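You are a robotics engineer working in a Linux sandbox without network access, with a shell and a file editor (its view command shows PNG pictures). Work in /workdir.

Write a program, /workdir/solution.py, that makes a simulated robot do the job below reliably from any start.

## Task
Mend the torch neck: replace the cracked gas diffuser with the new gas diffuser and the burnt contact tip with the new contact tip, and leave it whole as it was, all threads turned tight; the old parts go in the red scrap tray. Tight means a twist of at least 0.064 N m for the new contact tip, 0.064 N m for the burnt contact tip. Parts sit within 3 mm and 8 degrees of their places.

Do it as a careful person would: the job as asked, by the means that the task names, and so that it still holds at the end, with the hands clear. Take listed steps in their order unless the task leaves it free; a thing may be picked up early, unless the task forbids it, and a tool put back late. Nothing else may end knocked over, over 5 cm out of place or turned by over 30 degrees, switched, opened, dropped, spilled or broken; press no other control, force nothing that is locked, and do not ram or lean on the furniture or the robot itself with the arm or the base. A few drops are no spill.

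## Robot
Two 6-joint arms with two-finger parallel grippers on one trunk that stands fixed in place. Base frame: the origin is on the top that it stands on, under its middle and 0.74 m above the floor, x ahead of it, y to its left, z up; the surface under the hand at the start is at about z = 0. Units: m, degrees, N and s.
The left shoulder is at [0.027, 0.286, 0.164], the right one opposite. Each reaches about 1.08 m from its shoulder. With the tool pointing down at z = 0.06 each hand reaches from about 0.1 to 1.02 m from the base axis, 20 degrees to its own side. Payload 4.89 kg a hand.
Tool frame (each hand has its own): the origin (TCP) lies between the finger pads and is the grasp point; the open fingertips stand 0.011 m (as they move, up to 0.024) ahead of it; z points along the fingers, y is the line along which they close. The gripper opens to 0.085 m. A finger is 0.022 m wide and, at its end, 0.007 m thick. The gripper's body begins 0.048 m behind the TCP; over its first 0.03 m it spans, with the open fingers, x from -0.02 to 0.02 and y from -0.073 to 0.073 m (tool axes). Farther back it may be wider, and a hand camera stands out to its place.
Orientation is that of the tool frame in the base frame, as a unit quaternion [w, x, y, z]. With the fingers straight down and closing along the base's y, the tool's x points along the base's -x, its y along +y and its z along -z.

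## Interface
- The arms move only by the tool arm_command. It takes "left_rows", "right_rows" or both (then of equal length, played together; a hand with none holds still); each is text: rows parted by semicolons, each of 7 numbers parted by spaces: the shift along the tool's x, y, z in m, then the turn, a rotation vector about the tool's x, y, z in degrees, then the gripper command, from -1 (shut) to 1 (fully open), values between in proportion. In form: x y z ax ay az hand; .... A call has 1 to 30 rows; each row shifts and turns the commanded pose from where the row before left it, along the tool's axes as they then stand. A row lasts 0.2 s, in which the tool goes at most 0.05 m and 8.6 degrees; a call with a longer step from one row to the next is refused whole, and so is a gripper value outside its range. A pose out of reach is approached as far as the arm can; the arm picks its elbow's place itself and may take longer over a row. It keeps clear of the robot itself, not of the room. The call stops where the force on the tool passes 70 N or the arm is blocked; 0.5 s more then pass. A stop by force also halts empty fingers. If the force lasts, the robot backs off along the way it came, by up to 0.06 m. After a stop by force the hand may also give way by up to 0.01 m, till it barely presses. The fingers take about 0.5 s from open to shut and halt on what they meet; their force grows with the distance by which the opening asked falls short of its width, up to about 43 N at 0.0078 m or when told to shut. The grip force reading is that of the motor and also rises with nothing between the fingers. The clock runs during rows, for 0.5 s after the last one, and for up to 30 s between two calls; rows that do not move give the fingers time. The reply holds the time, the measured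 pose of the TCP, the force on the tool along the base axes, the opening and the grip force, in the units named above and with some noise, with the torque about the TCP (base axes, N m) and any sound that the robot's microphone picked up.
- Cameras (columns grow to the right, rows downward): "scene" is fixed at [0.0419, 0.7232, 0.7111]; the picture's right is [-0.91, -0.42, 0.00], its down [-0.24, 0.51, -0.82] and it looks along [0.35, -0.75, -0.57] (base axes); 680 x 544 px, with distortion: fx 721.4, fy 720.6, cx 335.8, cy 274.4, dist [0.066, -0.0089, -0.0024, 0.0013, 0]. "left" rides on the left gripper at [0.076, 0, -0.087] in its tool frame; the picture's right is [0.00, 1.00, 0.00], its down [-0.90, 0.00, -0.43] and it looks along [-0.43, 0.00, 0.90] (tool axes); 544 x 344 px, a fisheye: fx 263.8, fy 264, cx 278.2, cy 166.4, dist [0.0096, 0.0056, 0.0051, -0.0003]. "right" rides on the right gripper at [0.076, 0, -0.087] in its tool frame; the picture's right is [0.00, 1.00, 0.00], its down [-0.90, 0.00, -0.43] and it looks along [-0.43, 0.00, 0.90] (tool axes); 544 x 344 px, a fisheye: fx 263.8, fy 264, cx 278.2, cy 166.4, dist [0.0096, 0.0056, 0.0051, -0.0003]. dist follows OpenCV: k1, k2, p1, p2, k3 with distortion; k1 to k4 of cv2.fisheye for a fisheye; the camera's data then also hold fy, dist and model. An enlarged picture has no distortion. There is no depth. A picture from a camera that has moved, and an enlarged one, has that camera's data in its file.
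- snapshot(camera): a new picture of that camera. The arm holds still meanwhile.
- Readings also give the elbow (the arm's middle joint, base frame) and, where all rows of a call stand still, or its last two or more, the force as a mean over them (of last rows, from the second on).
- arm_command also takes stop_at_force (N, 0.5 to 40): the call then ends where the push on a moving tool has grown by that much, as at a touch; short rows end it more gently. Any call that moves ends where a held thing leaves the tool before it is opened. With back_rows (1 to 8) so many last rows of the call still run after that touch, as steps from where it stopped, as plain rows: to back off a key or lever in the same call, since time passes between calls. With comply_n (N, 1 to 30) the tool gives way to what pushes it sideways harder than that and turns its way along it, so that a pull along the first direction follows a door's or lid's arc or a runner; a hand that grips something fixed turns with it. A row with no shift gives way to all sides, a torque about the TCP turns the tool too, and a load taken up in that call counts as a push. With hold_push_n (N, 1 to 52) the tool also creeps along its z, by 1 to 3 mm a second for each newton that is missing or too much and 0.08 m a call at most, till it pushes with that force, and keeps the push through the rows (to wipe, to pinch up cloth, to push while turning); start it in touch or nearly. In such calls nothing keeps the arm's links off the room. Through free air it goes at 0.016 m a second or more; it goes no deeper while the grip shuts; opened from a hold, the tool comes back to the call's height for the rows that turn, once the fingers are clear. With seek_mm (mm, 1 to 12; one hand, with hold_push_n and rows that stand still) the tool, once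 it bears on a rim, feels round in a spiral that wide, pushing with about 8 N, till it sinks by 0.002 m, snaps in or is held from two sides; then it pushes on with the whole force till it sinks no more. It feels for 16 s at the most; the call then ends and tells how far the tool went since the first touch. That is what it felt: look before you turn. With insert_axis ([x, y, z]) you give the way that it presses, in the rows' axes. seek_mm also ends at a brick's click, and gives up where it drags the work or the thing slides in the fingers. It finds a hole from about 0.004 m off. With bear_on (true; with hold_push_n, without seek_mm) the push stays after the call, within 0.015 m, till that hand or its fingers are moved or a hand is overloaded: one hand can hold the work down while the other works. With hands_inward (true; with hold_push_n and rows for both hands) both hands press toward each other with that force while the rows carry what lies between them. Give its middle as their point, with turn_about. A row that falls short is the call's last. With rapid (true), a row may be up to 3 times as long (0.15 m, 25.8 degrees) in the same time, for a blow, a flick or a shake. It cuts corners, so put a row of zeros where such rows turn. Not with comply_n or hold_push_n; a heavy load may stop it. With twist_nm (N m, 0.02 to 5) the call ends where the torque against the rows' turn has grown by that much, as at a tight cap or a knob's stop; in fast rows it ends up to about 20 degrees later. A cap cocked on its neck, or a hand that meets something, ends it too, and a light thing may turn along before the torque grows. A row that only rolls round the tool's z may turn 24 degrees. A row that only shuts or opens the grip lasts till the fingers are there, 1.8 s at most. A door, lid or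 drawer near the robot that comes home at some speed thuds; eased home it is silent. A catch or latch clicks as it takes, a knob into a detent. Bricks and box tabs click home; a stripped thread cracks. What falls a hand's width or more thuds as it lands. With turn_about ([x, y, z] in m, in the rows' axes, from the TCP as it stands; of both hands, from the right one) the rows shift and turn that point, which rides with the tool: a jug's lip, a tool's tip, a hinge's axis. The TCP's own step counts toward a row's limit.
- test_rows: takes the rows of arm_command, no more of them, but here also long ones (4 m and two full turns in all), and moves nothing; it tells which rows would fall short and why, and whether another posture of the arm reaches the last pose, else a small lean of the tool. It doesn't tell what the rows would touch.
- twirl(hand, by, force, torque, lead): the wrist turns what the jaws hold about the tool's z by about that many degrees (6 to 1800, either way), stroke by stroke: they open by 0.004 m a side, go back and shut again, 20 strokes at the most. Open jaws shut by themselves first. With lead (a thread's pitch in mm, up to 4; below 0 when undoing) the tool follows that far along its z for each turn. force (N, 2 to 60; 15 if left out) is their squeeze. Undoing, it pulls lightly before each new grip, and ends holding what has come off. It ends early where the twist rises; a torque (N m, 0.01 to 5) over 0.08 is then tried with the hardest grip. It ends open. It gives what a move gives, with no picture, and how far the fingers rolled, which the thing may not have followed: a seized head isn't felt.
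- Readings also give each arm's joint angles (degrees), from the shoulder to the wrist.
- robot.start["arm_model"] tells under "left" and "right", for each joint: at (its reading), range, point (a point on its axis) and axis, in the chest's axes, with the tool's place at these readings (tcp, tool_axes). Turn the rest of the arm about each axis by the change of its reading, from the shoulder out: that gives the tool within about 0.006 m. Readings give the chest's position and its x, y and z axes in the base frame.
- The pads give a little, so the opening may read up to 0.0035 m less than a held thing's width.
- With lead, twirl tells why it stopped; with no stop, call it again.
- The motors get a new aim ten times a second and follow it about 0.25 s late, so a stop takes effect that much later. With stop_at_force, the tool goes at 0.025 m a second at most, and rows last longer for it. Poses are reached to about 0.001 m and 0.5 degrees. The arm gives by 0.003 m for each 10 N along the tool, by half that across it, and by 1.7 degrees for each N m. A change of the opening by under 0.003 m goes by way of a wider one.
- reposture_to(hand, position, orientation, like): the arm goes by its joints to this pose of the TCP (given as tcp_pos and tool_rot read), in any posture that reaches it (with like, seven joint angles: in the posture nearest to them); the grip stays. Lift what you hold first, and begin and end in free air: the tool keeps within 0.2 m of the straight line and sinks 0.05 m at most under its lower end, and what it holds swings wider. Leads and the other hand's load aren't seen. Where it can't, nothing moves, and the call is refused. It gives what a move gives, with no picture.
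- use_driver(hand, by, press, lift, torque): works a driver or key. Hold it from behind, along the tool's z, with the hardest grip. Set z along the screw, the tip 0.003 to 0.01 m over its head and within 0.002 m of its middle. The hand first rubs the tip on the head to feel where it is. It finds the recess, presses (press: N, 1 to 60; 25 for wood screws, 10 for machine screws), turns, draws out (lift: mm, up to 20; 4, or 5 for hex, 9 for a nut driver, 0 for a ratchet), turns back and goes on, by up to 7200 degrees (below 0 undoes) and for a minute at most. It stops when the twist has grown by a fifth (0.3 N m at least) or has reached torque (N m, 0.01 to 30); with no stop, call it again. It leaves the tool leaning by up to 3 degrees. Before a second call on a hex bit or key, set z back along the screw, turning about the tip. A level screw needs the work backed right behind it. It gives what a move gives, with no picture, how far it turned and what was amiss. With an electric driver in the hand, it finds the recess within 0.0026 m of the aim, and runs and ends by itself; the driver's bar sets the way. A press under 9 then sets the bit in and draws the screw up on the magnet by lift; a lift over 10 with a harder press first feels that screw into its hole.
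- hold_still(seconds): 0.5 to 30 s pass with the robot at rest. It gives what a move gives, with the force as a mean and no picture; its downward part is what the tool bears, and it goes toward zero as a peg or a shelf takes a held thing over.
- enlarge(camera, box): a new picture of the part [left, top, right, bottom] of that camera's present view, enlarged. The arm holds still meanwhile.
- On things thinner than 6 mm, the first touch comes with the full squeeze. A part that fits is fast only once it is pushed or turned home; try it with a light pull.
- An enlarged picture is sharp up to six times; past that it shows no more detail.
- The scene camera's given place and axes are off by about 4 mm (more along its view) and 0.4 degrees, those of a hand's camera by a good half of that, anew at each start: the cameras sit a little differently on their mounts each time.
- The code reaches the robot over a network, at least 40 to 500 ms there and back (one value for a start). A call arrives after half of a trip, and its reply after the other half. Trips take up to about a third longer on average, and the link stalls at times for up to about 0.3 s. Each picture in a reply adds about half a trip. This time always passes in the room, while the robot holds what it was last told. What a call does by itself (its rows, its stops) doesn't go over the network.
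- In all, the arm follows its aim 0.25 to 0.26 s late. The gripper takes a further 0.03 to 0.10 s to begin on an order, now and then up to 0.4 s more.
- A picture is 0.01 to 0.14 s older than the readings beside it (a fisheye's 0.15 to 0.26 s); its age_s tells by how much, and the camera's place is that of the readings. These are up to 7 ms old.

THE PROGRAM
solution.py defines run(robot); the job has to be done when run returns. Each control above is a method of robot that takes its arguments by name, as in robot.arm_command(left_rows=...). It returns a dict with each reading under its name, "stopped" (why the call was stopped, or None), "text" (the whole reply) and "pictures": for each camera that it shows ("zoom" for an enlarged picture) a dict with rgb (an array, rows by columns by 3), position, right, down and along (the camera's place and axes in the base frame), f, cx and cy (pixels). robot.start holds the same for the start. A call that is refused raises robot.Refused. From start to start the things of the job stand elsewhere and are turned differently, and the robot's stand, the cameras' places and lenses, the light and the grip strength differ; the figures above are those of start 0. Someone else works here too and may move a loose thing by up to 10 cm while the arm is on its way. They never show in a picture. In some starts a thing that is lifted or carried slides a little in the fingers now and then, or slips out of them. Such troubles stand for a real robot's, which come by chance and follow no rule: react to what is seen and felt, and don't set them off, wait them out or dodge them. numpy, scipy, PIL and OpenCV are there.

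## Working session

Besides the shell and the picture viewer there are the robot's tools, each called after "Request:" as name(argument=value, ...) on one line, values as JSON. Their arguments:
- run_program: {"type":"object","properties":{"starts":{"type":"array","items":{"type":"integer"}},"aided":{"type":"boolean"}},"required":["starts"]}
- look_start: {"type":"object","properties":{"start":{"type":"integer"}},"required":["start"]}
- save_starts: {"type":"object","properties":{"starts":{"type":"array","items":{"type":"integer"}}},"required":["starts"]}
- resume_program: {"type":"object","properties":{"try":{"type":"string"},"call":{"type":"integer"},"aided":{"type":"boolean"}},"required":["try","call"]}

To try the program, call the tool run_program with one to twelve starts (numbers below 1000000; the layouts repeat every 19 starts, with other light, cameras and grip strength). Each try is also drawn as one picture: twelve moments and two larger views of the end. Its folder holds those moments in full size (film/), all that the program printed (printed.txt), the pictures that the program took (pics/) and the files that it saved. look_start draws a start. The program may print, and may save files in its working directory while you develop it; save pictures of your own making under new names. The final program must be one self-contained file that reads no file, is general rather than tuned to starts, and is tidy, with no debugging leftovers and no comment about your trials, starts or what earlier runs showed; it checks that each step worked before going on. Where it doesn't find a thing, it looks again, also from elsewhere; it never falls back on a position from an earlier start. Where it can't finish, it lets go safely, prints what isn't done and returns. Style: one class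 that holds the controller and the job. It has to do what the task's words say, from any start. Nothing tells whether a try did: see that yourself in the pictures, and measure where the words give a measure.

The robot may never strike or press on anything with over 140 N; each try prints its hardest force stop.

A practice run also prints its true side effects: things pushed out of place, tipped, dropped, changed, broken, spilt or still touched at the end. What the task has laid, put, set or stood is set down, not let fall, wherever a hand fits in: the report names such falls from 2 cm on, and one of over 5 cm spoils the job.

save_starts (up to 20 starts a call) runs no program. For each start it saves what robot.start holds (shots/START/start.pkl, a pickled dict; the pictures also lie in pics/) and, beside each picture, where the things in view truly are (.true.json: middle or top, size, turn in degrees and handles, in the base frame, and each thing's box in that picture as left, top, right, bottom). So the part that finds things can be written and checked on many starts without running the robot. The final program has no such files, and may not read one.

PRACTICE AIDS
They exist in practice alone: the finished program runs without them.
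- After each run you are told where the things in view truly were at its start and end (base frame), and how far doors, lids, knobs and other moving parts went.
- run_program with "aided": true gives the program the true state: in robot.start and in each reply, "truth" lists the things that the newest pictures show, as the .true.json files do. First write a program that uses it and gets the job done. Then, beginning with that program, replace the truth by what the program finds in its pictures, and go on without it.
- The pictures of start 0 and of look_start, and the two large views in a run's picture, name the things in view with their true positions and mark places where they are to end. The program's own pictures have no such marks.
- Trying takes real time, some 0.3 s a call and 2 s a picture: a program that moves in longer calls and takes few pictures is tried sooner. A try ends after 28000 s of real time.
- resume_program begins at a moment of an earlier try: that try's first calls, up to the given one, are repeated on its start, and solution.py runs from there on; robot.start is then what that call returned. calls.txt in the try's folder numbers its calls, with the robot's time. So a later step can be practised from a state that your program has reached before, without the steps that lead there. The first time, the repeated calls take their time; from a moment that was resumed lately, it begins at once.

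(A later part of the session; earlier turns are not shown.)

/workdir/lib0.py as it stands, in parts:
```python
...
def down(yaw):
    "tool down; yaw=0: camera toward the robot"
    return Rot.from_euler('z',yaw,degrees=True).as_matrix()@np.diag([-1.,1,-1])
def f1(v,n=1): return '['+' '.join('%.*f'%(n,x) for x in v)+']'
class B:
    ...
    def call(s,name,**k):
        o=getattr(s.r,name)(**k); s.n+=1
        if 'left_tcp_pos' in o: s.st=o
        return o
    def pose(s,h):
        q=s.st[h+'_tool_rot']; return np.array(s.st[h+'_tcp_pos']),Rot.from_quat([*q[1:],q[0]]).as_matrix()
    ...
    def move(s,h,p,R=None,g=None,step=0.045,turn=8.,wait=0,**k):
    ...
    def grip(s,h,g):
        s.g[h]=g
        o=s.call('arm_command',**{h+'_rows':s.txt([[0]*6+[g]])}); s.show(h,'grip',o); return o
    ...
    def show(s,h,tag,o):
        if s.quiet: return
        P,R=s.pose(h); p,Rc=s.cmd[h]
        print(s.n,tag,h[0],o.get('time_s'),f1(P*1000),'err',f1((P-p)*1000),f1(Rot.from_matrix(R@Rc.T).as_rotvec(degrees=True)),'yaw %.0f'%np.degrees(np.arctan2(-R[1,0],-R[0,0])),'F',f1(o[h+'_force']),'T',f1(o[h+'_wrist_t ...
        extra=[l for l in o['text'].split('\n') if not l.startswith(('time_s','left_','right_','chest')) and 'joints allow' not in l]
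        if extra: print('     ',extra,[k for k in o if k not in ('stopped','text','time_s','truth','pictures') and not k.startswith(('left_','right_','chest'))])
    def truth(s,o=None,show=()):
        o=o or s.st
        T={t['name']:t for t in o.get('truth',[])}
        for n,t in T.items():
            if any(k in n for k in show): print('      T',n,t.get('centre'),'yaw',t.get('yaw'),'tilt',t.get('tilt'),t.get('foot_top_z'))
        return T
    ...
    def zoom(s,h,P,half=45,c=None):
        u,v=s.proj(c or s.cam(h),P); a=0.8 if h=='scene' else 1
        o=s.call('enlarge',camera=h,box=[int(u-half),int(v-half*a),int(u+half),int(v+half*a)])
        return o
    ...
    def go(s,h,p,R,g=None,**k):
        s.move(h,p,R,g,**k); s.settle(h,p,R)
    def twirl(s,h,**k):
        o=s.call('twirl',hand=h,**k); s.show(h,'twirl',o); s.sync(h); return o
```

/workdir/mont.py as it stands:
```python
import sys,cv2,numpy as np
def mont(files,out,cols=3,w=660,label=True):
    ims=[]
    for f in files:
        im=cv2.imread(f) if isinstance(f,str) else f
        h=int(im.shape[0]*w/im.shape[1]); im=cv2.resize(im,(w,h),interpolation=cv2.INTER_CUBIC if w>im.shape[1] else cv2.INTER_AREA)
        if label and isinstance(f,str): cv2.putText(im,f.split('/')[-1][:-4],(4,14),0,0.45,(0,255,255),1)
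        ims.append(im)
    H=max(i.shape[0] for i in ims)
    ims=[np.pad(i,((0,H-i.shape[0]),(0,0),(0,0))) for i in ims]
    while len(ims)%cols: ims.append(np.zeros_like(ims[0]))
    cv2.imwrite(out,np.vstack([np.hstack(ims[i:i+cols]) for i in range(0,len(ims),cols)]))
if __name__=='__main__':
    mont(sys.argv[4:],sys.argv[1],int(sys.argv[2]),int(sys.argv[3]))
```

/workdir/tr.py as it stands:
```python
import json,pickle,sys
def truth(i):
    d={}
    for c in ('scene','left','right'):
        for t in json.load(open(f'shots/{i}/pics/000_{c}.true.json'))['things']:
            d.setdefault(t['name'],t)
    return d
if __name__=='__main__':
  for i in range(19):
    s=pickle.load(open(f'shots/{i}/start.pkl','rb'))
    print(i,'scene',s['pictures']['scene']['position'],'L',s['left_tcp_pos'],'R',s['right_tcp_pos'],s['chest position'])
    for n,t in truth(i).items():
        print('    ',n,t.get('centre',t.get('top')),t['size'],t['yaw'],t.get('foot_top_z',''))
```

```bash
cd /workdir; R=$(ls -d runs/* | tail -1); echo $R; grep -v "^      \[\"stopped" $R/printed.txt | cut -c1-140 | head -48; tail -1 $R/calls.txt; python3 mont.py pics/a.png 5 400 $R/pics/*zoom.png
```

```text
runs/006_start0
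1 move r 153.6 [276.1 51.4 240.4] err [1.1 1.4 0.4] [0.0 0.0 0.0] yaw -180 F [0.1 -0.9 -0.1] T [0.00 0.00 -0.05] w 0.0143 42.8 
2 move r 156.8 [220.4 -59.1 239.6] err [0.4 0.9 -0.4] [-0.0 -0.2 0.1] yaw 90 F [0.7 0.1 -1.2] T [-0.01 -0.01 0.00] w 0.0143 42.9 
3 move r 159.8 [190.9 -141.3 200.5] err [0.9 -0.3 0.5] [0.0 -0.1 0.1] yaw 0 F [-0.2 -0.6 0.3] T [0.00 0.01 0.00] w 0.0126 43.0 
4 move r 161.2 [189.3 -142.2 51.3] err [-0.7 -1.2 1.3] [0.0 -0.1 0.2] yaw 0 F [0.1 -0.2 0.1] T [-0.01 -0.06 -0.01] w 0.0126 42.5 
5 move r 164.1 [190.9 -141.4 34.5] err [0.9 -0.4 4.5] [0.0 -0.1 0.2] yaw 0 F [0.2 -1.4 1.0] T [-0.02 -0.02 0.01] w 0.0126 42.9 stopped in ro
6 grip r 165.1 [190.9 -141.4 34.5] err [0.0 0.0 0.0] [0.0 0.0 0.0] yaw 0 F [0.0 -0.4 -0.3] T [0.02 0.03 0.01] w 0.0303 0.0 
      T burnt contact tip [0.192, -0.142, 0.023] yaw 122.0 tilt 0 [0.004, 0.041]
7 move r 166.8 [188.7 -141.1 219.4] err [-1.3 -0.1 -0.6] [0.0 0.1 -0.3] yaw -0 F [0.1 0.1 -1.0] T [-0.03 0.08 0.02] w 0.0303 0.0 
8 move r 168.4 [274.5 51.2 207.8] err [-0.5 1.2 -2.2] [-0.3 0.2 -0.3] yaw -0 F [0.7 0.6 0.0] T [-0.03 -0.07 0.01] w 0.0359 0.0 
   settled 2 [0.0 0.1 0.3]
12 move r 171.7 [274.8 51.3 161.4] err [-0.2 1.3 -1.6] [-0.1 0.2 -0.3] yaw -0 F [0.3 -0.5 -0.7] T [0.02 0.00 0.03] w 0.0359 0.1 
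   settled 4 [0.1 0.0 -0.6]
17 grip r 175.7 [275.1 50.0 162.5] err [-0.3 0.3 -2.0] [-0.1 0.2 -0.3] yaw -0 F [0.0 0.5 0.2] T [0.00 0.00 0.02] w 0.0183 42.8 
18 move r 176.5 [275.4 50.1 163.2] err [0.4 0.1 -2.8] [-0.2 0.2 -0.3] yaw -0 F [1.6 -1.9 -1.4] T [-0.03 -0.03 0.02] w 0.0183 43.1 
19 move r 177.5 [275.4 50.4 166.8] err [0.4 0.4 -3.2] [-0.2 0.2 -0.3] yaw -0 F [1.4 -3.4 -1.2] T [-0.03 0.00 0.02] w 0.0183 43.3 
20 move r 178.5 [275.3 50.2 173.1] err [0.3 0.2 -1.9] [-0.1 0.2 -0.3] yaw -0 F [-0.1 0.7 0.3] T [0.01 -0.02 0.03] w 0.0183 43.0 
21 move r 180.2 [275.3 50.3 188.3] err [0.3 0.3 -1.7] [-0.1 0.2 -0.3] yaw -0 F [-0.2 0.1 0.9] T [0.02 0.02 0.01] w 0.0183 42.7 
22 move r 181.0 [276.1 49.1 209.0] err [1.1 -0.9 -1.0] [-0.1 0.2 -0.3] yaw -0 F [0.6 0.6 0.2] T [0.00 0.00 -0.01] w 0.0183 42.2 
   settled 4 [-0.1 -0.3 -0.1]
      T cracked gas diffuser [0.274, 0.05, 0.194] yaw -91.0 tilt 1 [0.182, 0.205]
28 move r 185.8 [165.2 -142.2 201.1] err [0.2 -1.2 1.1] [0.0 0.2 -0.3] yaw -0 F [-0.4 -0.4 -0.5] T [-0.01 -0.03 0.02] w 0.0183 42.8 
29 move r 187.2 [164.0 -141.0 50.0] err [-1.0 0.0 0.0] [-0.1 0.2 -0.3] yaw -0 F [-0.4 0.0 0.2] T [-0.03 -0.01 -0.02] w 0.0183 42.8 
30 move r 190.0 [164.3 -140.4 31.3] err [-0.7 0.6 11.3] [-0.1 0.2 -0.3] yaw -0 F [0.2 -0.8 0.2] T [0.01 0.03 0.01] w 0.0183 42.5 stopped in 
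31 grip r 191.0 [164.3 -140.4 31.2] err [0.0 0.0 -0.1] [0.0 0.0 0.0] yaw -0 F [0.0 0.5 0.5] T [0.01 0.03 0.03] w 0.0304 0.1 
      T cracked gas diffuser [0.164, -0.141, 0.015] yaw -91.0 tilt 0 [0.004, 0.026]
      T burnt contact tip [0.192, -0.142, 0.023] yaw 122.0 tilt 0 [0.004, 0.041]
32 move r 192.6 [189.6 -141.0 221.3] err [-0.4 0.0 1.3] [0.0 -0.3 0.3] yaw 0 F [0.1 -0.3 0.4] T [-0.01 -0.03 -0.01] w 0.0304 0.0 
35 move r 194.4 [276.1 51.2 189.7] err [1.1 1.2 -0.3] [-0.5 -0.1 0.3] yaw 0 F [0.4 0.8 0.7] T [0.01 0.02 -0.02] w 0.0353 0.0 
   settled 5 [-0.2 0.3 0.5]
43 move r 200.4 [370.3 124.9 202.2] err [-1.7 1.9 2.2] [0.1 0.1 0.3] yaw 0 F [0.3 0.4 -0.8] T [-0.01 -0.01 -0.01] w 0.0353 0.0 
44 move r 201.8 [369.4 124.6 62.7] err [-2.6 1.6 2.7] [0.2 -0.1 0.3] yaw 0 F [-0.8 0.2 -0.3] T [0.02 0.01 0.00] w 0.0353 0.1 
   settled 5 [1.2 0.1 -0.4]
52 move r 207.9 [370.5 122.9 29.4] err [-1.5 -0.1 0.4] [0.0 -0.2 0.2] yaw 0 F [-0.2 -0.3 -0.9] T [0.00 -0.02 0.02] w 0.0353 0.0 
   settled 2 [0.0 -0.3 0.0]
55 grip r 210.5 [371.9 122.7 29.1] err [-1.3 0.2 -0.0] [0.1 -0.2 0.2] yaw 0 F [-0.9 -0.6 0.3] T [0.02 0.02 -0.01] w 0.0184 43.5 
56 move r 211.8 [371.8 121.7 199.4] err [-0.2 -1.3 -0.6] [0.1 -0.2 0.2] yaw 0 F [-0.5 0.5 -0.4] T [0.00 0.01 0.01] w 0.0184 43.3 
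57 move r 213.2 [275.1 48.6 190.0] err [0.1 -1.4 -1.0] [0.1 -0.2 0.2] yaw 0 F [0.0 -0.2 0.1] T [0.01 -0.01 0.02] w 0.0184 42.5 
   settled 5 [0.1 -0.1 0.0]
      T new gas diffuser [0.275, 0.05, 0.173] yaw 70.0 tilt 0 [0.162, 0.184]
64 move r 221.0 [274.9 50.3 163.8] err [-0.1 0.3 5.8] [0.1 -0.2 0.2] yaw 0 F [0.0 -0.6 -0.4] T [-0.02 -0.01 -0.02] w 0.0184 43.0 stopped in 
      T new gas diffuser [0.275, 0.05, 0.146] yaw 70.0 tilt 0 [0.135, 0.157]
66 grip r 222.4 [275.0 50.3 163.8] err [0.1 0.0 0.0] [0.0 0.0 0.0] yaw 0 F [1.0 0.6 0.9] T [0.02 0.01 0.00] w 0.0303 0.1 
67 move r 223.6 [275.1 50.1 219.5] err [0.1 0.1 -0.5] [0.0 0.2 0.2] yaw 0 F [0.3 -0.3 0.3] T [0.00 0.01 0.01] w 0.0303 0.0 
      T new gas diffuser [0.275, 0.05, 0.146] yaw 70.0 tilt 0 [0.135, 0.157]
69 move r 225.1 [193.0 -13.2 219.3] err [1.0 0.8 -0.7] [0.0 0.0 0.1] yaw 27 F [0.2 -0.3 0.4] T [-0.01 0.00 0.00] w 0.0303 0.2 
70 move r 226.5 [192.3 -10.2 70.1] err [0.3 3.8 0.1] [-0.2 0.1 -0.2] yaw 27 F [0.4 -0.5 0.7] T [0.01 0.02 0.00] w 0.0303 0.1 
   settled 1 [-0.3 -0.2 0.0]
73 move r 228.7 [191.4 -13.5 33.1] err [-0.6 0.5 0.1] [-0.2 0.2 -0.2] yaw 27 F [-0.8 -0.4 1.0] T [-0.01 0.01 0.02] w 0.0303 0.0 
124 239.6 s enlarge
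```

View /workdir/pics/a.png

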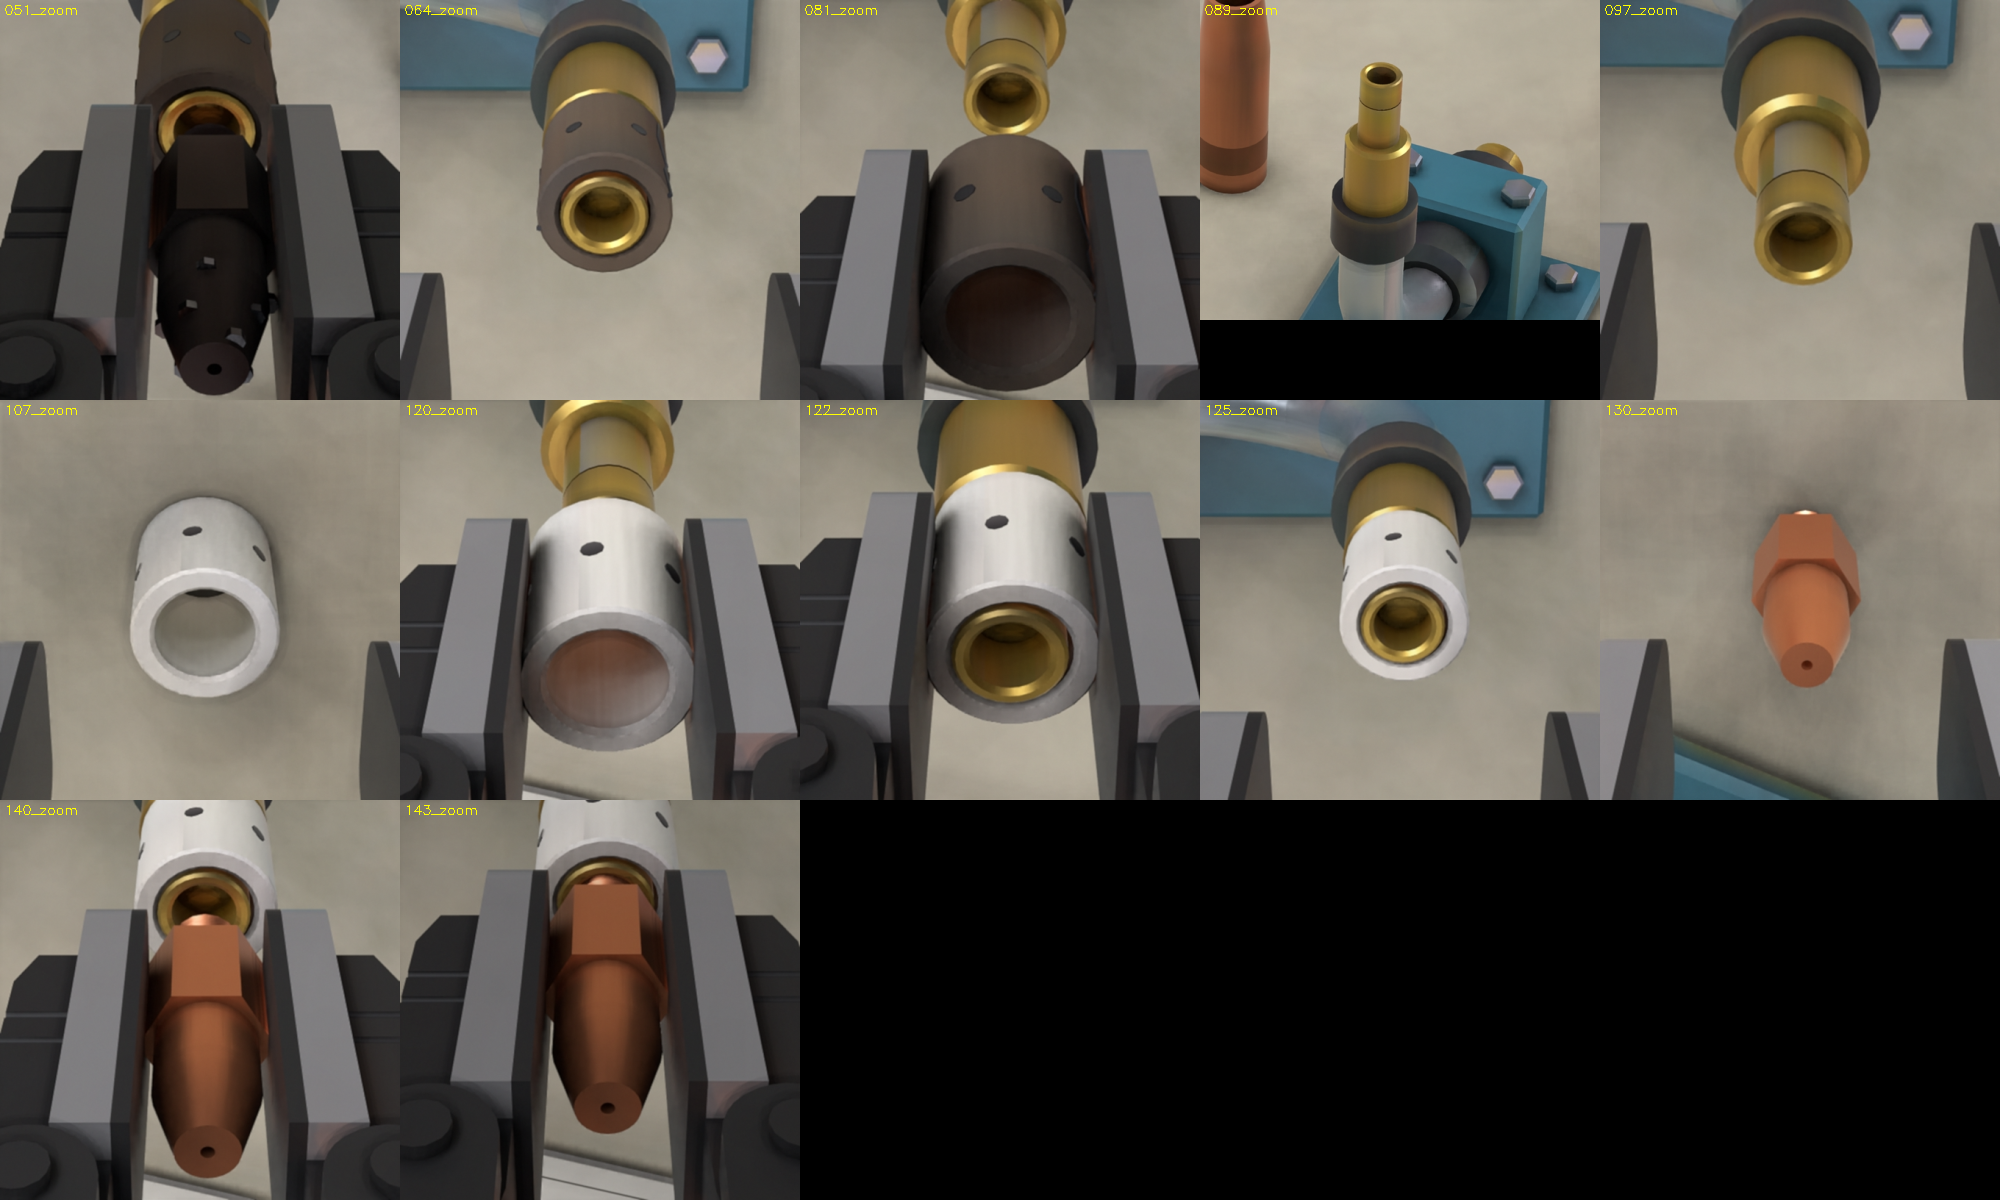

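```bash
cd /workdir; sed -i "s/extra=\[l for l in o\['text'\].split('\\\\n') if not l.startswith(('time_s',/extra=[l for l in o['text'].split('\\\\n') if not l.startswith(('stopped in','time_s',/; s/,o\['stopped'\] or '')/,(o['stopped'] or '')[:70])/; s/if extra: print('     ',extra,.*/if extra: print('     ',extra)/" lib0.py; grep -n "extra\|stopped" lib0.py | cut -c1-200; cat > e5.py <<'E'
def G(w): return w/0.0425-1
def run(robot):
    b=B(robot); x,y=0.275,0.05; h='right'; D=down(0)
    for i in range(8):
        o=b.twirl(h,by=360,lead=1.25,force=25,torque=0.15)
        b.truth(o,['new con'])
        if o['stopped']: print(o['stopped']); break
    b.zoom(h,[x,y,0.17])
    for yaw in (0,):
        b.grip(h,-1)
        for i in range(10):
            o=b.call('arm_command',right_rows='0 0 0 0 0 1 -1; 0 0 0 0 0 0 -1; 0 0 0 0 0 0 -1; 0 0 0 0 0 0 -1; 0 0 0 0 0 0 -1'); b.show(h,'roll',o); b.truth(o,['new con'])
            if abs(o['right_wrist_torque'][2])>0.3: break
        b.grip(h,G(0.03))
E
cat lib0.py e5.py > solution.py
```

```text
36:            if o['stopped']: break
38:        if o['stopped']: s.sync(h)
48:        print(s.n,tag,h[0],o.get('time_s'),f1(P*1000),'err',f1((P-p)*1000),f1(Rot.from_matrix(R@Rc.T).as_rotvec(degrees=True)),'yaw %.0f'%np.degrees(np.arctan2(-R[1,0],-R[0,0])),'F',f1(o[h+'_force'
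49:        extra=[l for l in o['text'].split('\n') if not l.startswith(('stopped in','time_s','left_','right_','chest')) and 'joints allow' not in l]
50:        if extra: print('     ',extra)
```

Request:
resume_program(try="runs/006_start0", call=124, aided=true)

```text
start 0: the program ran to its end; ended at 392 s after 18 calls; force stops 0; side effects: none; picture: runs/007_start0/film.png
truly, at the start (base frame, m): new gas diffuser middle [0.372, 0.123, 0.011], turned 70.0 degrees; new contact tip middle [0.192, -0.014, 0.019], turned -63.0 degrees; gas nozzle middle [0.275, 0.05, 0.152], turned -90.0 degrees; burnt contact tip middle [0.275, 0.05, 0.169], turned -90.0 degrees; red scrap tray top [0.175, -0.141, 0.004], turned -63.0 degrees; leaflet middle [0.576, 0.067, 0.133], turned -107.0 degrees
truly, at the end (base frame, m): new gas diffuser middle [0.275, 0.05, 0.146], turned 71.0 degrees; new contact tip middle [0.275, 0.05, 0.169], turned -90.0 degrees; gas nozzle middle [0.37, -0.07, 0.039], turned -90.0 degrees; cracked gas diffuser middle [0.164, -0.141, 0.015], turned -97.0 degrees; burnt contact tip middle [0.191, -0.141, 0.023], turned 103.0 degrees; red scrap tray top [0.175, -0.141, 0.004], turned -63.0 degrees; red scrap tray middle [0.175, -0.141, 0.013], turned -63.0 degrees; leaflet middle [0.576, 0.067, 0.133], turned -107.0 degrees
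topped: the twist at the wrist rose to the torque asked for']
      T new contact tip [0.275, 0.05, 0.169] yaw -89.0 tilt 0 [0.151, 0.188]
the twist at the wrist rose to the torque asked for
7 grip r 375.5 [275.3 49.9 196.2] err [-0.1 0.0 0.0] [0.0 0.0 0.1] yaw 6 F [0.2 -0.4 0.3] T [-0.03 0.00 0.00] w 0.0113 43.0 
8 roll r 377.0 [275.3 49.9 196.2] err [-0.1 0.0 0.0] [0.0 -0.0 -0.8] yaw 5 F [-2.0 0.3 0.9] T [0.00 0.02 0.08] w 0.0113 42.6 
      T new contact tip [0.275, 0.05, 0.169] yaw -90.0 tilt 0 [0.151, 0.188]
9 roll r 378.6 [275.3 49.9 196.2] err [-0.1 0.0 0.0] [0.0 -0.0 -1.6] yaw 4 F [0.1 0.0 0.2] T [-0.01 0.01 0.12] w 0.0113 43.1 
      T new contact tip [0.275, 0.05, 0.169] yaw -90.0 tilt 0 [0.151, 0.188]
10 roll r 380.2 [275.3 49.9 196.2] err [-0.1 0.0 0.0] [-0.1 -0.0 -2.6] yaw 3 F [-0.4 0.3 -0.4] T [-0.01 0.02 0.11] w 0.0113 43.6 
      T new contact tip [0.275, 0.05, 0.169] yaw -90.0 tilt 0 [0.151, 0.188]
11 roll r 381.7 [275.3 49.9 196.2] err [-0.1 0.0 0.0] [-0.1 -0.0 -3.9] yaw 1 F [-0.1 -1.3 0.3] T [0.00 0.02 0.11] w 0.0113 43.0 
      T new contact tip [0.275, 0.05, 0.169] yaw -90.0 tilt 0 [0.151, 0.188]
12 roll r 383.3 [275.2 49.9 196.2] err [-0.2 0.0 0.0] [-0.1 0.1 -4.8] yaw 1 F [-0.9 0.1 -0.1] T [-0.04 0.00 0.08] w 0.0113 42.4 
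      T new contact tip [0.275, 0.05, 0.169] yaw -90.0 tilt 0 [0.151, 0.188]
13 roll r 384.9 [275.2 49.9 196.2] err [-0.2 0.0 0.0] [-0.1 0.1 -5.7] yaw -0 F [0.4 -0.3 0.5] T [0.01 0.00 0.05] w 0.0113 42.7 
      T new contact tip [0.275, 0.05, 0.169] yaw -90.0 tilt 0 [0.151, 0.188]
14 roll r 386.5 [275.2 49.9 196.2] err [-0.2 0.0 0.0] [-0.1 0.1 -6.6] yaw -1 F [-0.4 0.2 0.6] T [-0.04 -0.03 0.10] w 0.0113 42.5 
      T new contact tip [0.275, 0.05, 0.169] yaw -90.0 tilt 0 [0.151, 0.188]
15 roll r 388.1 [275.2 49.9 196.2] err [-0.2 0.0 0.0] [-0.1 0.1 -7.6] yaw -2 F [-0.2 -0.8 0.0] T [-0.01 0.01 0.08] w 0.0113 43.2 
      T new contact tip [0.275, 0.05, 0.169] yaw -90.0 tilt 0 [0.151, 0.188]
16 roll r 389.7 [275.2 49.9 196.2] err [-0.2 0.0 0.0] [-0.1 0.1 -8.7] yaw -3 F [-0.2 0.1 0.6] T [0.00 -0.01 0.07] w 0.0113 42.6 
      T new contact tip [0.275, 0.05, 0.169] yaw -90.0 tilt 0 [0.151, 0.188]
17 roll r 391.3 [275.3 49.8 196.2] err [-0.1 -0.1 0.0] [0.1 0.1 -9.6] yaw -4 F [0.0 3.7 0.2] T [0.05 0.05 0.08] w 0.0113 42.8 
      T new contact tip [0.275, 0.05, 0.169] yaw -90.0 tilt 0 [0.151, 0.188]
18 grip r 392.3 [275.4 49.5 195.9] err [0.0 -0.4 -0.3] [0.1 0.1 -10.1] yaw -5 F [0.0 -0.2 -0.7] T [0.01 -0.02 0.03] w 0.0305 0.0
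```

```bash
cd /workdir; R=$(ls -d runs/* | tail -1); head -18 $R/printed.txt | cut -c1-260; tail -19 $R/calls.txt | head -7
```

```text
1 twirl r 266.1 [274.8 49.8 199.5] err [0.5 -0.3 0.9] [-0.1 -0.1 -0.1] yaw 0 F [0.1 0.0 -1.3] T [0.00 0.03 0.02] w 0.0203 0.1 
      ['fingers rolled: 360.0', 'strokes: 4']
      T new contact tip [0.275, 0.05, 0.173] yaw -90.0 tilt 0 [0.154, 0.191]
2 twirl r 292.6 [275.6 49.9 198.5] err [0.8 0.1 -1.0] [-0.2 -0.6 -0.2] yaw 0 F [0.4 -0.1 0.2] T [-0.01 0.02 -0.04] w 0.0175 0.1 
      ['fingers rolled: 360.0', 'strokes: 4']
      T new contact tip [0.275, 0.05, 0.172] yaw -89.0 tilt 0 [0.153, 0.19]
3 twirl r 319.7 [275.2 50.1 197.2] err [-0.4 0.2 -1.3] [-0.2 0.0 0.3] yaw 0 F [1.2 0.1 -0.1] T [0.00 -0.01 0.02] w 0.0175 0.0 
      ['fingers rolled: 360.0', 'strokes: 4']
      T new contact tip [0.275, 0.05, 0.17] yaw -89.0 tilt 0 [0.152, 0.189]
4 twirl r 346.7 [274.9 49.9 196.5] err [-0.3 -0.2 -0.7] [-0.1 -0.0 -0.0] yaw 0 F [-0.5 0.2 0.5] T [0.02 -0.02 -0.02] w 0.0169 0.0 
      ['fingers rolled: 360.0', 'strokes: 4']
      T new contact tip [0.275, 0.05, 0.169] yaw -81.0 tilt 0 [0.151, 0.188]
5 twirl r 374.4 [275.4 49.9 196.2] err [0.5 0.0 -0.3] [0.2 0.4 5.0] yaw 5 F [0.0 -0.4 -0.3] T [0.02 0.03 0.01] w 0.0175 0.0 the twist at the wrist rose to the torque asked for
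      ['fingers rolled: 167.0', 'strokes: 4', 'stopped: the twist at the wrist rose to the torque asked for']
      T new contact tip [0.275, 0.05, 0.169] yaw -89.0 tilt 0 [0.151, 0.188]
the twist at the wrist rose to the torque asked for
7 grip r 375.5 [275.3 49.9 196.2] err [-0.1 0.0 0.0] [0.0 0.0 0.1] yaw 6 F [0.2 -0.4 0.3] T [-0.03 0.00 0.00] w 0.0113 43.0 
8 roll r 377.0 [275.3 49.9 196.2] err [-0.1 0.0 0.0] [0.0 -0.0 -0.8] yaw 5 F [-2.0 0.3 0.9] T [0.00 0.02 0.08] w 0.0113 42.6 
124 238.7 s enlarge
125 266.1 s twirl
126 292.6 s twirl
127 319.7 s twirl
128 346.7 s twirl
129 374.4 s twirl
130 374.4 s enlarge
```

Request:
save_starts(starts=[23,29,42,48,19,33,1904,1910,570004,570010])

```text
shots/23: start.pkl, pics/000_scene.true.json, pics/000_right.true.json, pics/000_left.true.json
shots/29: start.pkl, pics/000_scene.true.json, pics/000_right.true.json, pics/000_left.true.json
shots/42: start.pkl, pics/000_scene.true.json, pics/000_right.true.json, pics/000_left.true.json
shots/48: start.pkl, pics/000_scene.true.json, pics/000_right.true.json, pics/000_left.true.json
shots/19: start.pkl, pics/000_scene.true.json, pics/000_right.true.json, pics/000_left.true.json
shots/33: start.pkl, pics/000_scene.true.json, pics/000_right.true.json, pics/000_left.true.json
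shots/1904: start.pkl, pics/000_scene.true.json, pics/000_right.true.json, pics/000_left.true.json
shots/1910: start.pkl, pics/000_scene.true.json, pics/000_right.true.json, pics/000_left.true.json
shots/570004: start.pkl, pics/000_scene.true.json, pics/000_right.true.json, pics/000_left.true.json
shots/570010: start.pkl, pics/000_scene.true.json, pics/000_right.true.json, pics/000_left.true.json
```

```bash
cd /workdir; python3 -c "
from tr import *
for i in [4,23,42,1904,570004,10,29,48,1910,570010,0,19,14,33]:
    s=pickle.load(open(f'shots/{i}/start.pkl','rb')); T=truth(i)
    print(i,i%19,s['pictures']['scene']['position'],s['right_tcp_pos'],[(T[n].get('centre',T[n].get('top')),T[n]['yaw'],T[n].get('tilt')) for n in ('new gas diffuser','new contact tip','red scrap tray')],T['gas nozzle']['centre'],s['pictures']['right']['f'],s['pictures']['right']['rgb'].shape)
for i in range(19):
    s=pickle.load(open(f'shots/{i}/start.pkl','rb')); c=s['pictures']['right']; print(c['f'],c['cx'],c['cy'],c['rgb'].shape[1],s['arm_model']['right']['point'][0],end=' | ')
"
```

```text
4 4 [0.0881 0.647  0.7566] [0.5215, -0.2072, 0.395] [([0.25, 0.054, 0.019], -6.0, 0), ([0.197, 0.15, 0.019], 133.0, 0), ([0.162, -0.199, 0.004], -80.0, None)] [0.275, 0.05, 0.152] 263.8 (344, 544, 3)
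23 4 [0.0046 0.7168 0.6485] [0.4503, -0.1512, 0.4031] [([0.25, 0.054, 0.019], -6.0, 0), ([0.197, 0.15, 0.019], 133.0, 0), ([0.162, -0.199, 0.004], -80.0, None)] [0.275, 0.05, 0.152] 263.8 (344, 544, 3)
42 4 [-0.0982  0.0776  1.0661] [0.4548, -0.1352, 0.4208] [([0.25, 0.054, 0.019], -6.0, 0), ([0.197, 0.15, 0.019], 133.0, 0), ([0.162, -0.199, 0.004], -80.0, None)] [0.275, 0.05, 0.152] 263.8 (344, 544, 3)
1904 4 [-0.2506  0.893   0.8694] [0.5342, -0.1722, 0.3876] [([0.25, 0.054, 0.019], -6.0, 0), ([0.197, 0.15, 0.019], 133.0, 0), ([0.162, -0.199, 0.004], -80.0, None)] [0.275, 0.05, 0.152] 263.8 (344, 544, 3)
570004 4 [-0.0943 -0.0187  0.8476] [0.5297, -0.1845, 0.3718] [([0.25, 0.054, 0.019], -6.0, 0), ([0.197, 0.15, 0.019], 133.0, 0), ([0.162, -0.199, 0.004], -80.0, None)] [0.275, 0.05, 0.152] 263.8 (344, 544, 3)
10 10 [ 0.2573 -0.7033  0.8194] [0.3782, -0.0892, 0.4344] [([0.165, 0.044, 0.009], -89.0, 90), ([0.041, 0.242, 0.019], -141.0, 0), ([0.248, -0.223, 0.004], -116.0, None)] [0.225, 0.05, 0.152] 263.8 (344, 544, 3)
29 10 [ 0.0905 -0.7699  0.7099] [0.4639, -0.1018, 0.3862] [([0.165, 0.044, 0.009], -89.0, 90), ([0.041, 0.242, 0.019], -141.0, 0), ([0.248, -0.223, 0.004], -116.0, None)] [0.225, 0.05, 0.152] 263.8 (344, 544, 3)
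48 10 [-0.4781  0.3579  0.7759] [0.3748, -0.1023, 0.4524] [([0.165, 0.044, 0.009], -89.0, 90), ([0.041, 0.242, 0.019], -141.0, 0), ([0.248, -0.223, 0.004], -116.0, None)] [0.225, 0.05, 0.152] 263.8 (344, 544, 3)
1910 10 [ 0.2471 -0.8053  0.6813] [0.4589, -0.1203, 0.4283] [([0.165, 0.044, 0.009], -89.0, 90), ([0.041, 0.242, 0.019], -141.0, 0), ([0.248, -0.223, 0.004], -116.0, None)] [0.225, 0.05, 0.152] 263.8 (344, 544, 3)
570010 10 [-0.4919  0.3531  1.2929] [0.5319, -0.1789, 0.3858] [([0.165, 0.044, 0.009], -89.0, 90), ([0.041, 0.242, 0.019], -141.0, 0), ([0.248, -0.223, 0.004], -116.0, None)] [0.225, 0.05, 0.152] 263.8 (344, 544, 3)
0 0 [0.0419 0.7232 0.7111] [0.4437, -0.1681, 0.4543] [([0.372, 0.123, 0.011], 70.0, 0), ([0.192, -0.014, 0.019], -63.0, 0), ([0.175, -0.141, 0.004], -63.0, None)] [0.275, 0.05, 0.152] 263.8 (344, 544, 3)
19 0 [-0.3903 -0.2735  0.7402] [0.3725, -0.1098, 0.4526] [([0.372, 0.123, 0.011], 70.0, 0), ([0.192, -0.014, 0.019], -63.0, 0), ([0.175, -0.141, 0.004], -63.0, None)] [0.275, 0.05, 0.152] 263.8 (344, 544, 3)
14 14 [-0.4543 -0.2182  0.7062] [0.4726, 0.0461, 0.3914] [([0.066, 0.163, 0.011], -98.0, 0), ([0.275, 0.309, 0.019], -56.0, 0), ([0.308, 0.104, 0.004], 91.0, None)] [0.175, 0.1, 0.152] 263.8 (344, 544, 3)
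33 14 [-0.3893 -0.2514  1.2643] [0.3821, 0.0691, 0.3857] [([0.066, 0.163, 0.011], -98.0, 0), ([0.275, 0.309, 0.019], -56.0, 0), ([0.308, 0.104, 0.004], 91.0, None)] [0.175, 0.1, 0.152] 263.8 (344, 544, 3)
263.8 278.2 166.4 544 [0.06, -0.42, 0.0] | 263.8 278.2 166.4 544 [0.06, -0.42, 0.0] | 263.8 278.2 166.4 544 [0.06, -0.42, 0.0] | 263.8 278.2 166.4 544 [0.06, -0.42, 0.0] | 263.8 278.2 166.4 544 [0.06, -0.42, 0.0] | 263.8 278.2 166.4 544 [0.06, -0.42, 0.0] | 263.8 278.2 166.4 544 [0.06, -0.42, 0.0] | 263.8 278.2 166.4 544 [0.06, -0.42, 0.0] | 263.8 278.2 166.4 544 [0.06, -0.42, 0.0] | 263.8 278.2 166.4 544 [0.06, -0.42, 0.0] | 263.8 278.2 166.4 544 [0.06, -0.42, 0.0] | 263.8 278.2 166.4 544 [0.06, -0.42, 0.0] | 263.8 278.2 166.4 544 [0.06, -0.42, 0.0] | 263.8 278.2 166.4 544 [0.06, -0.42, 0.0] | 263.8 278.2 166.4 544 [0.06, -0.42, 0.0] | 263.8 278.2 166.4 544 [0.06, -0.42, 0.0] | 263.8 278.2 166.4 544 [0.06, -0.42, 0.0] | 263.8 278.2 166.4 544 [0.06, -0.42, 0.0] | 263.8 278.2 166.4 544 [0.06, -0.42, 0.0] | 
```

```bash
cd /workdir; df -h . | tail -1; cat > e6.py <<'E'
import cv2
def G(w): return w/0.0425-1
def look_pose(cam,at,yaw):
    a=np.array(at,float)-cam; a/=np.linalg.norm(a); y=down(yaw)[:,1]; y=y-a*(y@a); y/=np.linalg.norm(y); d=np.cross(a,y)
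    C=np.array([[0,-.9034,-.4289],[1,0,0],[0,-.4289,.9034]])
    R=np.column_stack([y,d,a])@C.T; R=Rot.from_matrix(R).as_matrix()
    return np.array(cam)-R@[0.0764,0,-0.0878],R
def run(robot):
    b=B(robot); h='right'; D=down(0); log=[]; b.quiet=True
    T={}
    def upd():
        for t in b.st.get('truth',[]):
            if 'centre' in t or t['name'] not in T: T[t['name']]=t
    def rec(tag,o):
        b.st['truth']=o['truth']; upd()
        c=dict(list(o['pictures'].values())[0]); c['png']=cv2.imencode('.png',c.pop('rgb')[...,::-1])[1]
        log.append(dict(tag=tag,cam=c,truth=o['truth'],pose=b.pose(h),w=b.st['right_gripper_width'],j=b.st['right_joint angles']))
    def snap(tag): rec(tag,b.call('snapshot',camera=h))
    def zoom(tag,P,half=45): rec(tag,b.zoom(h,P,half))
    def C(n): upd(); t=T[n]; return np.array(t.get('centre',t.get('top')),float)
    def held(n,tag):
        p,R=b.pose(h); c=C(n); print('%6.1f'%b.st['time_s'],n,tag,'inhand',f1(R.T@(c-p)*1000,0),'at',f1(c*1000,0),'tilt',T[n]['tilt'],'w',b.st['right_gripper_width'],b.st['right_finger_force'],b.st.get('heard',''))
        if np.linalg.norm(c-p)>0.04: raise RuntimeError('lost '+n)
    def carry(n,P,R=D):
        p=b.pose(h)[0]; z=0.26 if n=='gas nozzle' else 0.25
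        for tag,q in(('up',[p[0],p[1],z]),('over',[P[0],P[1],z]),('down',P)):
            b.move(h,q,R if tag!='up' else None,step=0.025); held(n,tag)
    def fetch(n,dz,R,g):
        p=b.pose(h)[0]; b.move(h,[p[0],p[1],0.25],None)
        c0=C(n); b.move(h,[*c0[:2],0.25],R,g); snap('above '+n); c=C(n); zoom('above '+n,c)
        b.move(h,[*c[:2],c[2]+dz+0.05],R); c=C(n); b.go(h,[*c[:2],c[2]+dz+0.04],R); zoom('near '+n,c)
        c=C(n); b.go(h,[*c[:2],c[2]+dz],R,step=0.01); b.grip(h,-1); print('moved',n,f1((c-c0)*1000,0)); held(n,'grip')
    def put(n,P):
        carry(n,np.array(P)+[0,0,0.015]); b.move(h,np.array(P)-[0,0,0.015],D,step=0.002,stop_at_force=4); held(n,'set'); b.grip(h,G(b.st['right_gripper_width']+0.015))
        p=b.pose(h)[0]; b.move(h,[p[0],p[1],0.25],None); print('    left',n,C(n),T[n]['tilt'])
    upd(); T0=dict(T)
    try:
        b.move('left',[0.42,0.50,0.42],D)
        for cam,at,yaw in (([0.22,-0.15,0.52],[0.27,-0.12,0],0),([0.22,0.15,0.52],[0.25,0.15,0],0),([0.25,0.0,0.52],[0.25,0.1,0],90)):
            o=b.move(h,*look_pose(cam,at,yaw),g=1,wait=2); print([l for l in o['text'].split('\n') if 'reach' in l],end=''); snap('survey')
        x,y,_=C('gas nozzle'); top=np.array([x,y,0.19])
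        for yaw,tilt in((140,0),(50,0),(-40,0),(50,20)):
            R=down(yaw)@Rot.from_euler('y',tilt,degrees=True).as_matrix()
            b.move(h,top-R[:,2]*0.05,R,G(0.05),wait=2); zoom('calib',top,60)
        b.go(h,[x,y,0.24],D); b.go(h,[x,y,0.166],D,step=0.02); b.grip(h,-1); held('gas nozzle','grip')
        b.move(h,[x,y,0.19],D,step=0.003); held('gas nozzle','popped'); b.move(h,[x,y,0.26],D,step=0.015); zoom('held gas nozzle',[x,y,0.26],110)
        tr=C('red scrap tray'); others=[C(n)[:2] for n in('new gas diffuser','new contact tip','red scrap tray')]+[[x,y],[x,y-0.08],[x,y+0.2]]
        spots=[np.array([sx,sy]) for sx in np.arange(0.15,0.31,0.02) for sy in np.arange(-0.2,0.2,0.02)]
        sp=max(spots,key=lambda s:min(np.linalg.norm(s-o) for o in others))
        put('gas nozzle',[*sp,0.055])
        b.go(h,[x,y,0.23],down(90),G(0.03)); zoom('old tip',[x,y,0.17],60)
        b.go(h,[x,y,0.183],down(90),step=0.01)
        o=b.twirl(h,by=-1800,lead=-1.25,force=25); print(b.st['time_s'],o['stopped'],o['fingers rolled'],o['strokes']); held('burnt contact tip','off')
        p=b.pose(h)[0]; b.move(h,[x,y,0.22],None); zoom('held burnt',[x,y,0.2],60); b.move(h,[x,y,0.22],down(90)); 
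        put('burnt contact tip',C('red scrap tray')*[1,1,0]+[0.015,0,0.035])
        b.go(h,[x,y,0.2],D,G(0.035)); zoom('old diffuser',[x,y,0.15]); b.go(h,[x,y,0.163],D,step=0.01); b.grip(h,-1); held('cracked gas diffuser','grip')
        b.move(h,[x,y,0.2],D,step=0.005); zoom('held cracked',[x,y,0.18],60)
        put('cracked gas diffuser',C('red scrap tray')*[1,1,0]+[-0.015,0,0.032])
        b.move(h,[x,y,0.25],D); b.go(h,[x,y,0.19],D); zoom('stem',[x,y,0.145])
        n='new gas diffuser'; c=C(n); yaw=np.degrees(np.arctan2(y-c[1],x-c[0])); yaw=(yaw+130)%360-130; yaw=np.clip(yaw,-80,170)
        fetch(n,0.017,down(yaw),G(0.035)); carry(n,[x,y,0.195]); p=b.pose(h)[0]; off=C(n)-p; b.go(h,[x-off[0],y-off[1],0.173-off[2]],D); zoom('held '+n,C(n),60)
        b.move(h,[x-off[0],y-off[1],0.14-off[2]],D,step=0.002,stop_at_force=5); held(n,'on'); b.grip(h,G(0.03)); b.move(h,[x,y,0.21],D,step=0.02); zoom('seated diffuser',[x,y,0.15])
        n='new contact tip'; c=C(n); yaw=np.degrees(np.arctan2(y-c[1],x-c[0])); yaw=(yaw+130)%360-130; yaw=np.clip(yaw,-60,140); yaw+=(T[n]['yaw']-yaw+30)%60-30
        fetch(n,0.014,down(yaw),G(0.03)); carry(n,[x,y,0.2]); p=b.pose(h)[0]; off=C(n)-p; b.go(h,[x-off[0],y-off[1],0.182-off[2]],D); zoom('held '+n,C(n),60)
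        b.move(h,[x-off[0],y-off[1],0.165-off[2]],D,step=0.001,stop_at_force=4); held(n,'on')
        o=b.twirl(h,by=1800,lead=1.25,force=25,torque=0.12); print(b.st['time_s'],o['stopped'],o['fingers rolled'],o['strokes']); held(n,'screwed')
        b.grip(h,G(0.03)); b.move(h,[x,y,0.23],None); zoom('seated tip',[x,y,0.17],60)
        n='gas nozzle'; fetch(n,0.016,D,G(0.045)); carry(n,[x,y,0.255]); p=b.pose(h)[0]; off=C(n)-p; b.go(h,[x-off[0],y-off[1],0.235-off[2]],D); zoom('held '+n,C(n),110)
        o=b.move(h,[x-off[0],y-off[1],0.14-off[2]],D,step=0.004,stop_at_force=25); held(n,'on'); print(o['right_force'])
        b.grip(h,G(0.045)); b.move(h,[x,y,0.26],D); zoom('done',top,60)
    except Exception as e:
        print('EXC',repr(e))
        try:
            b.call('hold_still',seconds=3); p=b.pose(h)[0]; b.move(h,[p[0],p[1],0.3],None,1); b.move(h,*look_pose([0.25,0.0,0.52],[0.25,0.1,0],90)); snap('lost')
        except Exception as e: print('EXC',repr(e))
    pickle.dump(log,open('log.pkl','wb'))
E
cat lib0.py e6.py | sed "s/print('   settled',i.*/pass/" > solution.py
```

```text
/dev/vda        252G  1.5G   80G   2% /
```

Request:
run_program(starts=[100,101,102,104,106,107], aided=true)

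```text
start 100: the program ran to its end; ended at 54 s after 31 calls; force stops 0; side effects: none; picture: runs/009_start100/film.png
truly, at the start (base frame, m): new gas diffuser middle [0.153, 0.123, 0.011], turned 33.0 degrees; new contact tip middle [0.117, 0.147, 0.019], turned 88.0 degrees; gas nozzle middle [0.225, 0.0, 0.152], turned -90.0 degrees; burnt contact tip middle [0.225, 0.0, 0.169], turned -90.0 degrees; red scrap tray top [0.158, -0.256, 0.004], turned -74.0 degrees; leaflet middle [0.513, 0.014, 0.133], turned -94.0 degrees
truly, at the end (base frame, m): new gas diffuser middle [0.153, 0.123, 0.011], turned 33.0 degrees; new contact tip middle [0.117, 0.147, 0.019], turned 88.0 degrees; gas nozzle middle [0.226, 0.0, 0.166], turned -94.0 degrees; cracked gas diffuser middle [0.225, 0.0, 0.146], turned -97.0 degrees; burnt contact tip middle [0.225, 0.0, 0.169], turned -90.0 degrees; red scrap tray top [0.158, -0.256, 0.004], turned -74.0 degrees; leaflet middle [0.513, 0.014, 0.133], turned -94.0 degrees
[][][]  39.7 gas nozzle grip inhand [-0 -0 15] at [225 0 152] tilt 0 w 0.0251 38.9 
  42.2 gas nozzle popped inhand [-1 1 15] at [225 0 175] tilt 0 w 0.0251 38.9 pop
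EXC Refused('349 is not a number from 0 to 344')

start 101: the program ran to its end; ended at 56 s after 34 calls; force stops 0; side effects: none; picture: runs/009_start101/film.png
truly, at the start (base frame, m): new gas diffuser middle [0.341, 0.187, 0.011], turned -33.0 degrees; new contact tip middle [0.127, -0.059, 0.019], turned 65.0 degrees; gas nozzle middle [0.275, 0.0, 0.152], turned -90.0 degrees; burnt contact tip middle [0.275, 0.0, 0.169], turned -90.0 degrees; red scrap tray top [0.236, -0.235, 0.004], turned -112.0 degrees; leaflet middle [0.552, -0.101, 0.133], turned -85.0 degrees
truly, at the end (base frame, m): new gas diffuser middle [0.341, 0.187, 0.011], turned -33.0 degrees; new contact tip middle [0.127, -0.059, 0.019], turned 65.0 degrees; gas nozzle middle [0.275, 0.001, 0.166], turned -89.0 degrees; cracked gas diffuser middle [0.275, 0.0, 0.146], turned -90.0 degrees; burnt contact tip middle [0.275, 0.0, 0.169], turned -90.0 degrees; red scrap tray top [0.236, -0.235, 0.004], turned -112.0 degrees
[][][]  42.4 gas nozzle grip inhand [1 0 14] at [275 0 152] tilt 0 w 0.025 41.9 
  45.0 gas nozzle popped inhand [1 0 15] at [275 0 176] tilt 0 w 0.025 41.1 pop
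EXC Refused('347 is not a number from 0 to 344')

start 102: the program ran to its end; ended at 50 s after 27 calls; force stops 0; side effects: none; picture: runs/009_start102/film.png
truly, at the start (base frame, m): new gas diffuser middle [0.204, 0.135, 0.011], turned 137.0 degrees; new contact tip middle [0.346, -0.016, 0.019], turned 102.0 degrees; gas nozzle middle [0.275, 0.0, 0.152], turned -90.0 degrees; burnt contact tip middle [0.275, 0.0, 0.169], turned -90.0 degrees; red scrap tray top [0.22, -0.206, 0.004], turned -113.0 degrees; leaflet middle [0.539, -0.132, 0.133], turned -70.0 degrees
truly, at the end (base frame, m): new gas diffuser middle [0.204, 0.135, 0.011], turned 137.0 degrees; new contact tip middle [0.346, -0.016, 0.019], turned 102.0 degrees; gas nozzle middle [0.275, 0.001, 0.167], turned -85.0 degrees; cracked gas diffuser middle [0.275, 0.0, 0.146], turned -92.0 degrees; burnt contact tip middle [0.275, 0.0, 0.169], turned -90.0 degrees; red scrap tray top [0.22, -0.206, 0.004], turned -113.0 degrees
[][][]  36.2 gas nozzle grip inhand [-0 -0 14] at [275 0 152] tilt 0 w 0.0246 41.5 
  38.6 gas nozzle popped inhand [0 -0 15] at [275 0 177] tilt 0 w 0.0246 41.4 pop
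EXC Refused('350 is not a number from 0 to 344')

start 104: the program ran to its end; ended at 42 s after 27 calls; force stops 0; side effects: none; picture: runs/009_start104/film.png
truly, at the start (base frame, m): new gas diffuser middle [0.364, 0.126, 0.011], turned -11.0 degrees; new contact tip middle [0.391, 0.079, 0.019], turned -173.0 degrees; gas nozzle middle [0.275, 0.1, 0.152], turned -90.0 degrees; burnt contact tip middle [0.275, 0.1, 0.169], turned -90.0 degrees; red scrap tray top [0.313, -0.139, 0.004], turned -104.0 degrees; red scrap tray middle [0.313, -0.139, 0.013], turned -104.0 degrees; leaflet middle [0.63, 0.109, 0.133], turned -93.0 degrees
truly, at the end (base frame, m): new gas diffuser middle [0.364, 0.126, 0.011], turned -11.0 degrees; new contact tip middle [0.391, 0.079, 0.019], turned -173.0 degrees; gas nozzle middle [0.274, 0.099, 0.167], turned -99.0 degrees; cracked gas diffuser middle [0.275, 0.1, 0.146], turned -91.0 degrees; burnt contact tip middle [0.275, 0.1, 0.169], turned -90.0 degrees; red scrap tray top [0.313, -0.139, 0.004], turned -104.0 degrees
[][][]  29.8 gas nozzle grip inhand [-0 -0 15] at [275 100 151] tilt 0 w 0.0248 42.5 
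  31.9 gas nozzle popped inhand [-0 -0 14] at [275 100 176] tilt 0 w 0.0248 42.3 pop
EXC Refused('350 is not a number from 0 to 344')

start 106: the program ran to its end; ended at 48 s after 32 calls; force stops 0; side effects: none; picture: runs/009_start106/film.png
truly, at the start (base frame, m): new gas diffuser middle [0.116, 0.081, 0.011], turned -81.0 degrees; new contact tip middle [0.26, 0.28, 0.019], turned 49.0 degrees; gas nozzle middle [0.225, -0.05, 0.152], turned -90.0 degrees; burnt contact tip middle [0.225, -0.05, 0.169], turned -90.0 degrees; red scrap tray top [0.35, -0.265, 0.004], turned -97.0 degrees; leaflet middle [0.445, 0.072, 0.133], turned -100.0 degrees; red scrap tray middle [0.35, -0.265, 0.013], turned -97.0 degrees
truly, at the end (base frame, m): new gas diffuser middle [0.116, 0.081, 0.011], turned -81.0 degrees; new contact tip middle [0.26, 0.28, 0.019], turned 49.0 degrees; gas nozzle middle [0.226, -0.05, 0.166], turned -78.0 degrees; cracked gas diffuser middle [0.225, -0.05, 0.146], turned -86.0 degrees; burnt contact tip middle [0.225, -0.05, 0.169], turned -90.0 degrees; red scrap tray top [0.35, -0.265, 0.004], turned -97.0 degrees; leaflet middle [0.445, 0.072, 0.133], turned -100.0 degrees
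[][][]  35.3 gas nozzle grip inhand [-0 0 16] at [225 -50 151] tilt 0 w 0.025 42.0 
  37.5 gas nozzle popped inhand [-0 -0 15] at [225 -50 174] tilt 0 w 0.025 42.2 pop
EXC Refused('346 is not a number from 0 to 344')

start 107: the program ran to its end; ended at 54 s after 37 calls; force stops 0; side effects: none; picture: runs/009_start107/film.png
truly, at the start (base frame, m): new gas diffuser middle [0.357, 0.124, 0.011], turned 76.0 degrees; new contact tip middle [0.202, -0.008, 0.019], turned 136.0 degrees; gas nozzle middle [0.275, 0.0, 0.152], turned -90.0 degrees; burnt contact tip middle [0.275, 0.0, 0.169], turned -90.0 degrees; red scrap tray top [0.137, -0.166, 0.004], turned -62.0 degrees; leaflet middle [0.605, -0.114, 0.133], turned -78.0 degrees
truly, at the end (base frame, m): new gas diffuser middle [0.357, 0.124, 0.011], turned 76.0 degrees; new contact tip middle [0.202, -0.008, 0.019], turned 136.0 degrees; gas nozzle middle [0.276, 0.0, 0.166], turned -87.0 degrees; cracked gas diffuser middle [0.275, 0.0, 0.146], turned -91.0 degrees; burnt contact tip middle [0.275, 0.0, 0.169], turned -90.0 degrees; red scrap tray top [0.137, -0.166, 0.004], turned -62.0 degrees
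[][][]  41.5 gas nozzle grip inhand [-0 0 15] at [275 0 151] tilt 0 w 0.0249 45.3 
  43.8 gas nozzle popped inhand [-0 0 15] at [276 0 175] tilt 0 w 0.0249 45.8 pop
EXC Refused('348 is not a number from 0 to 344')
```

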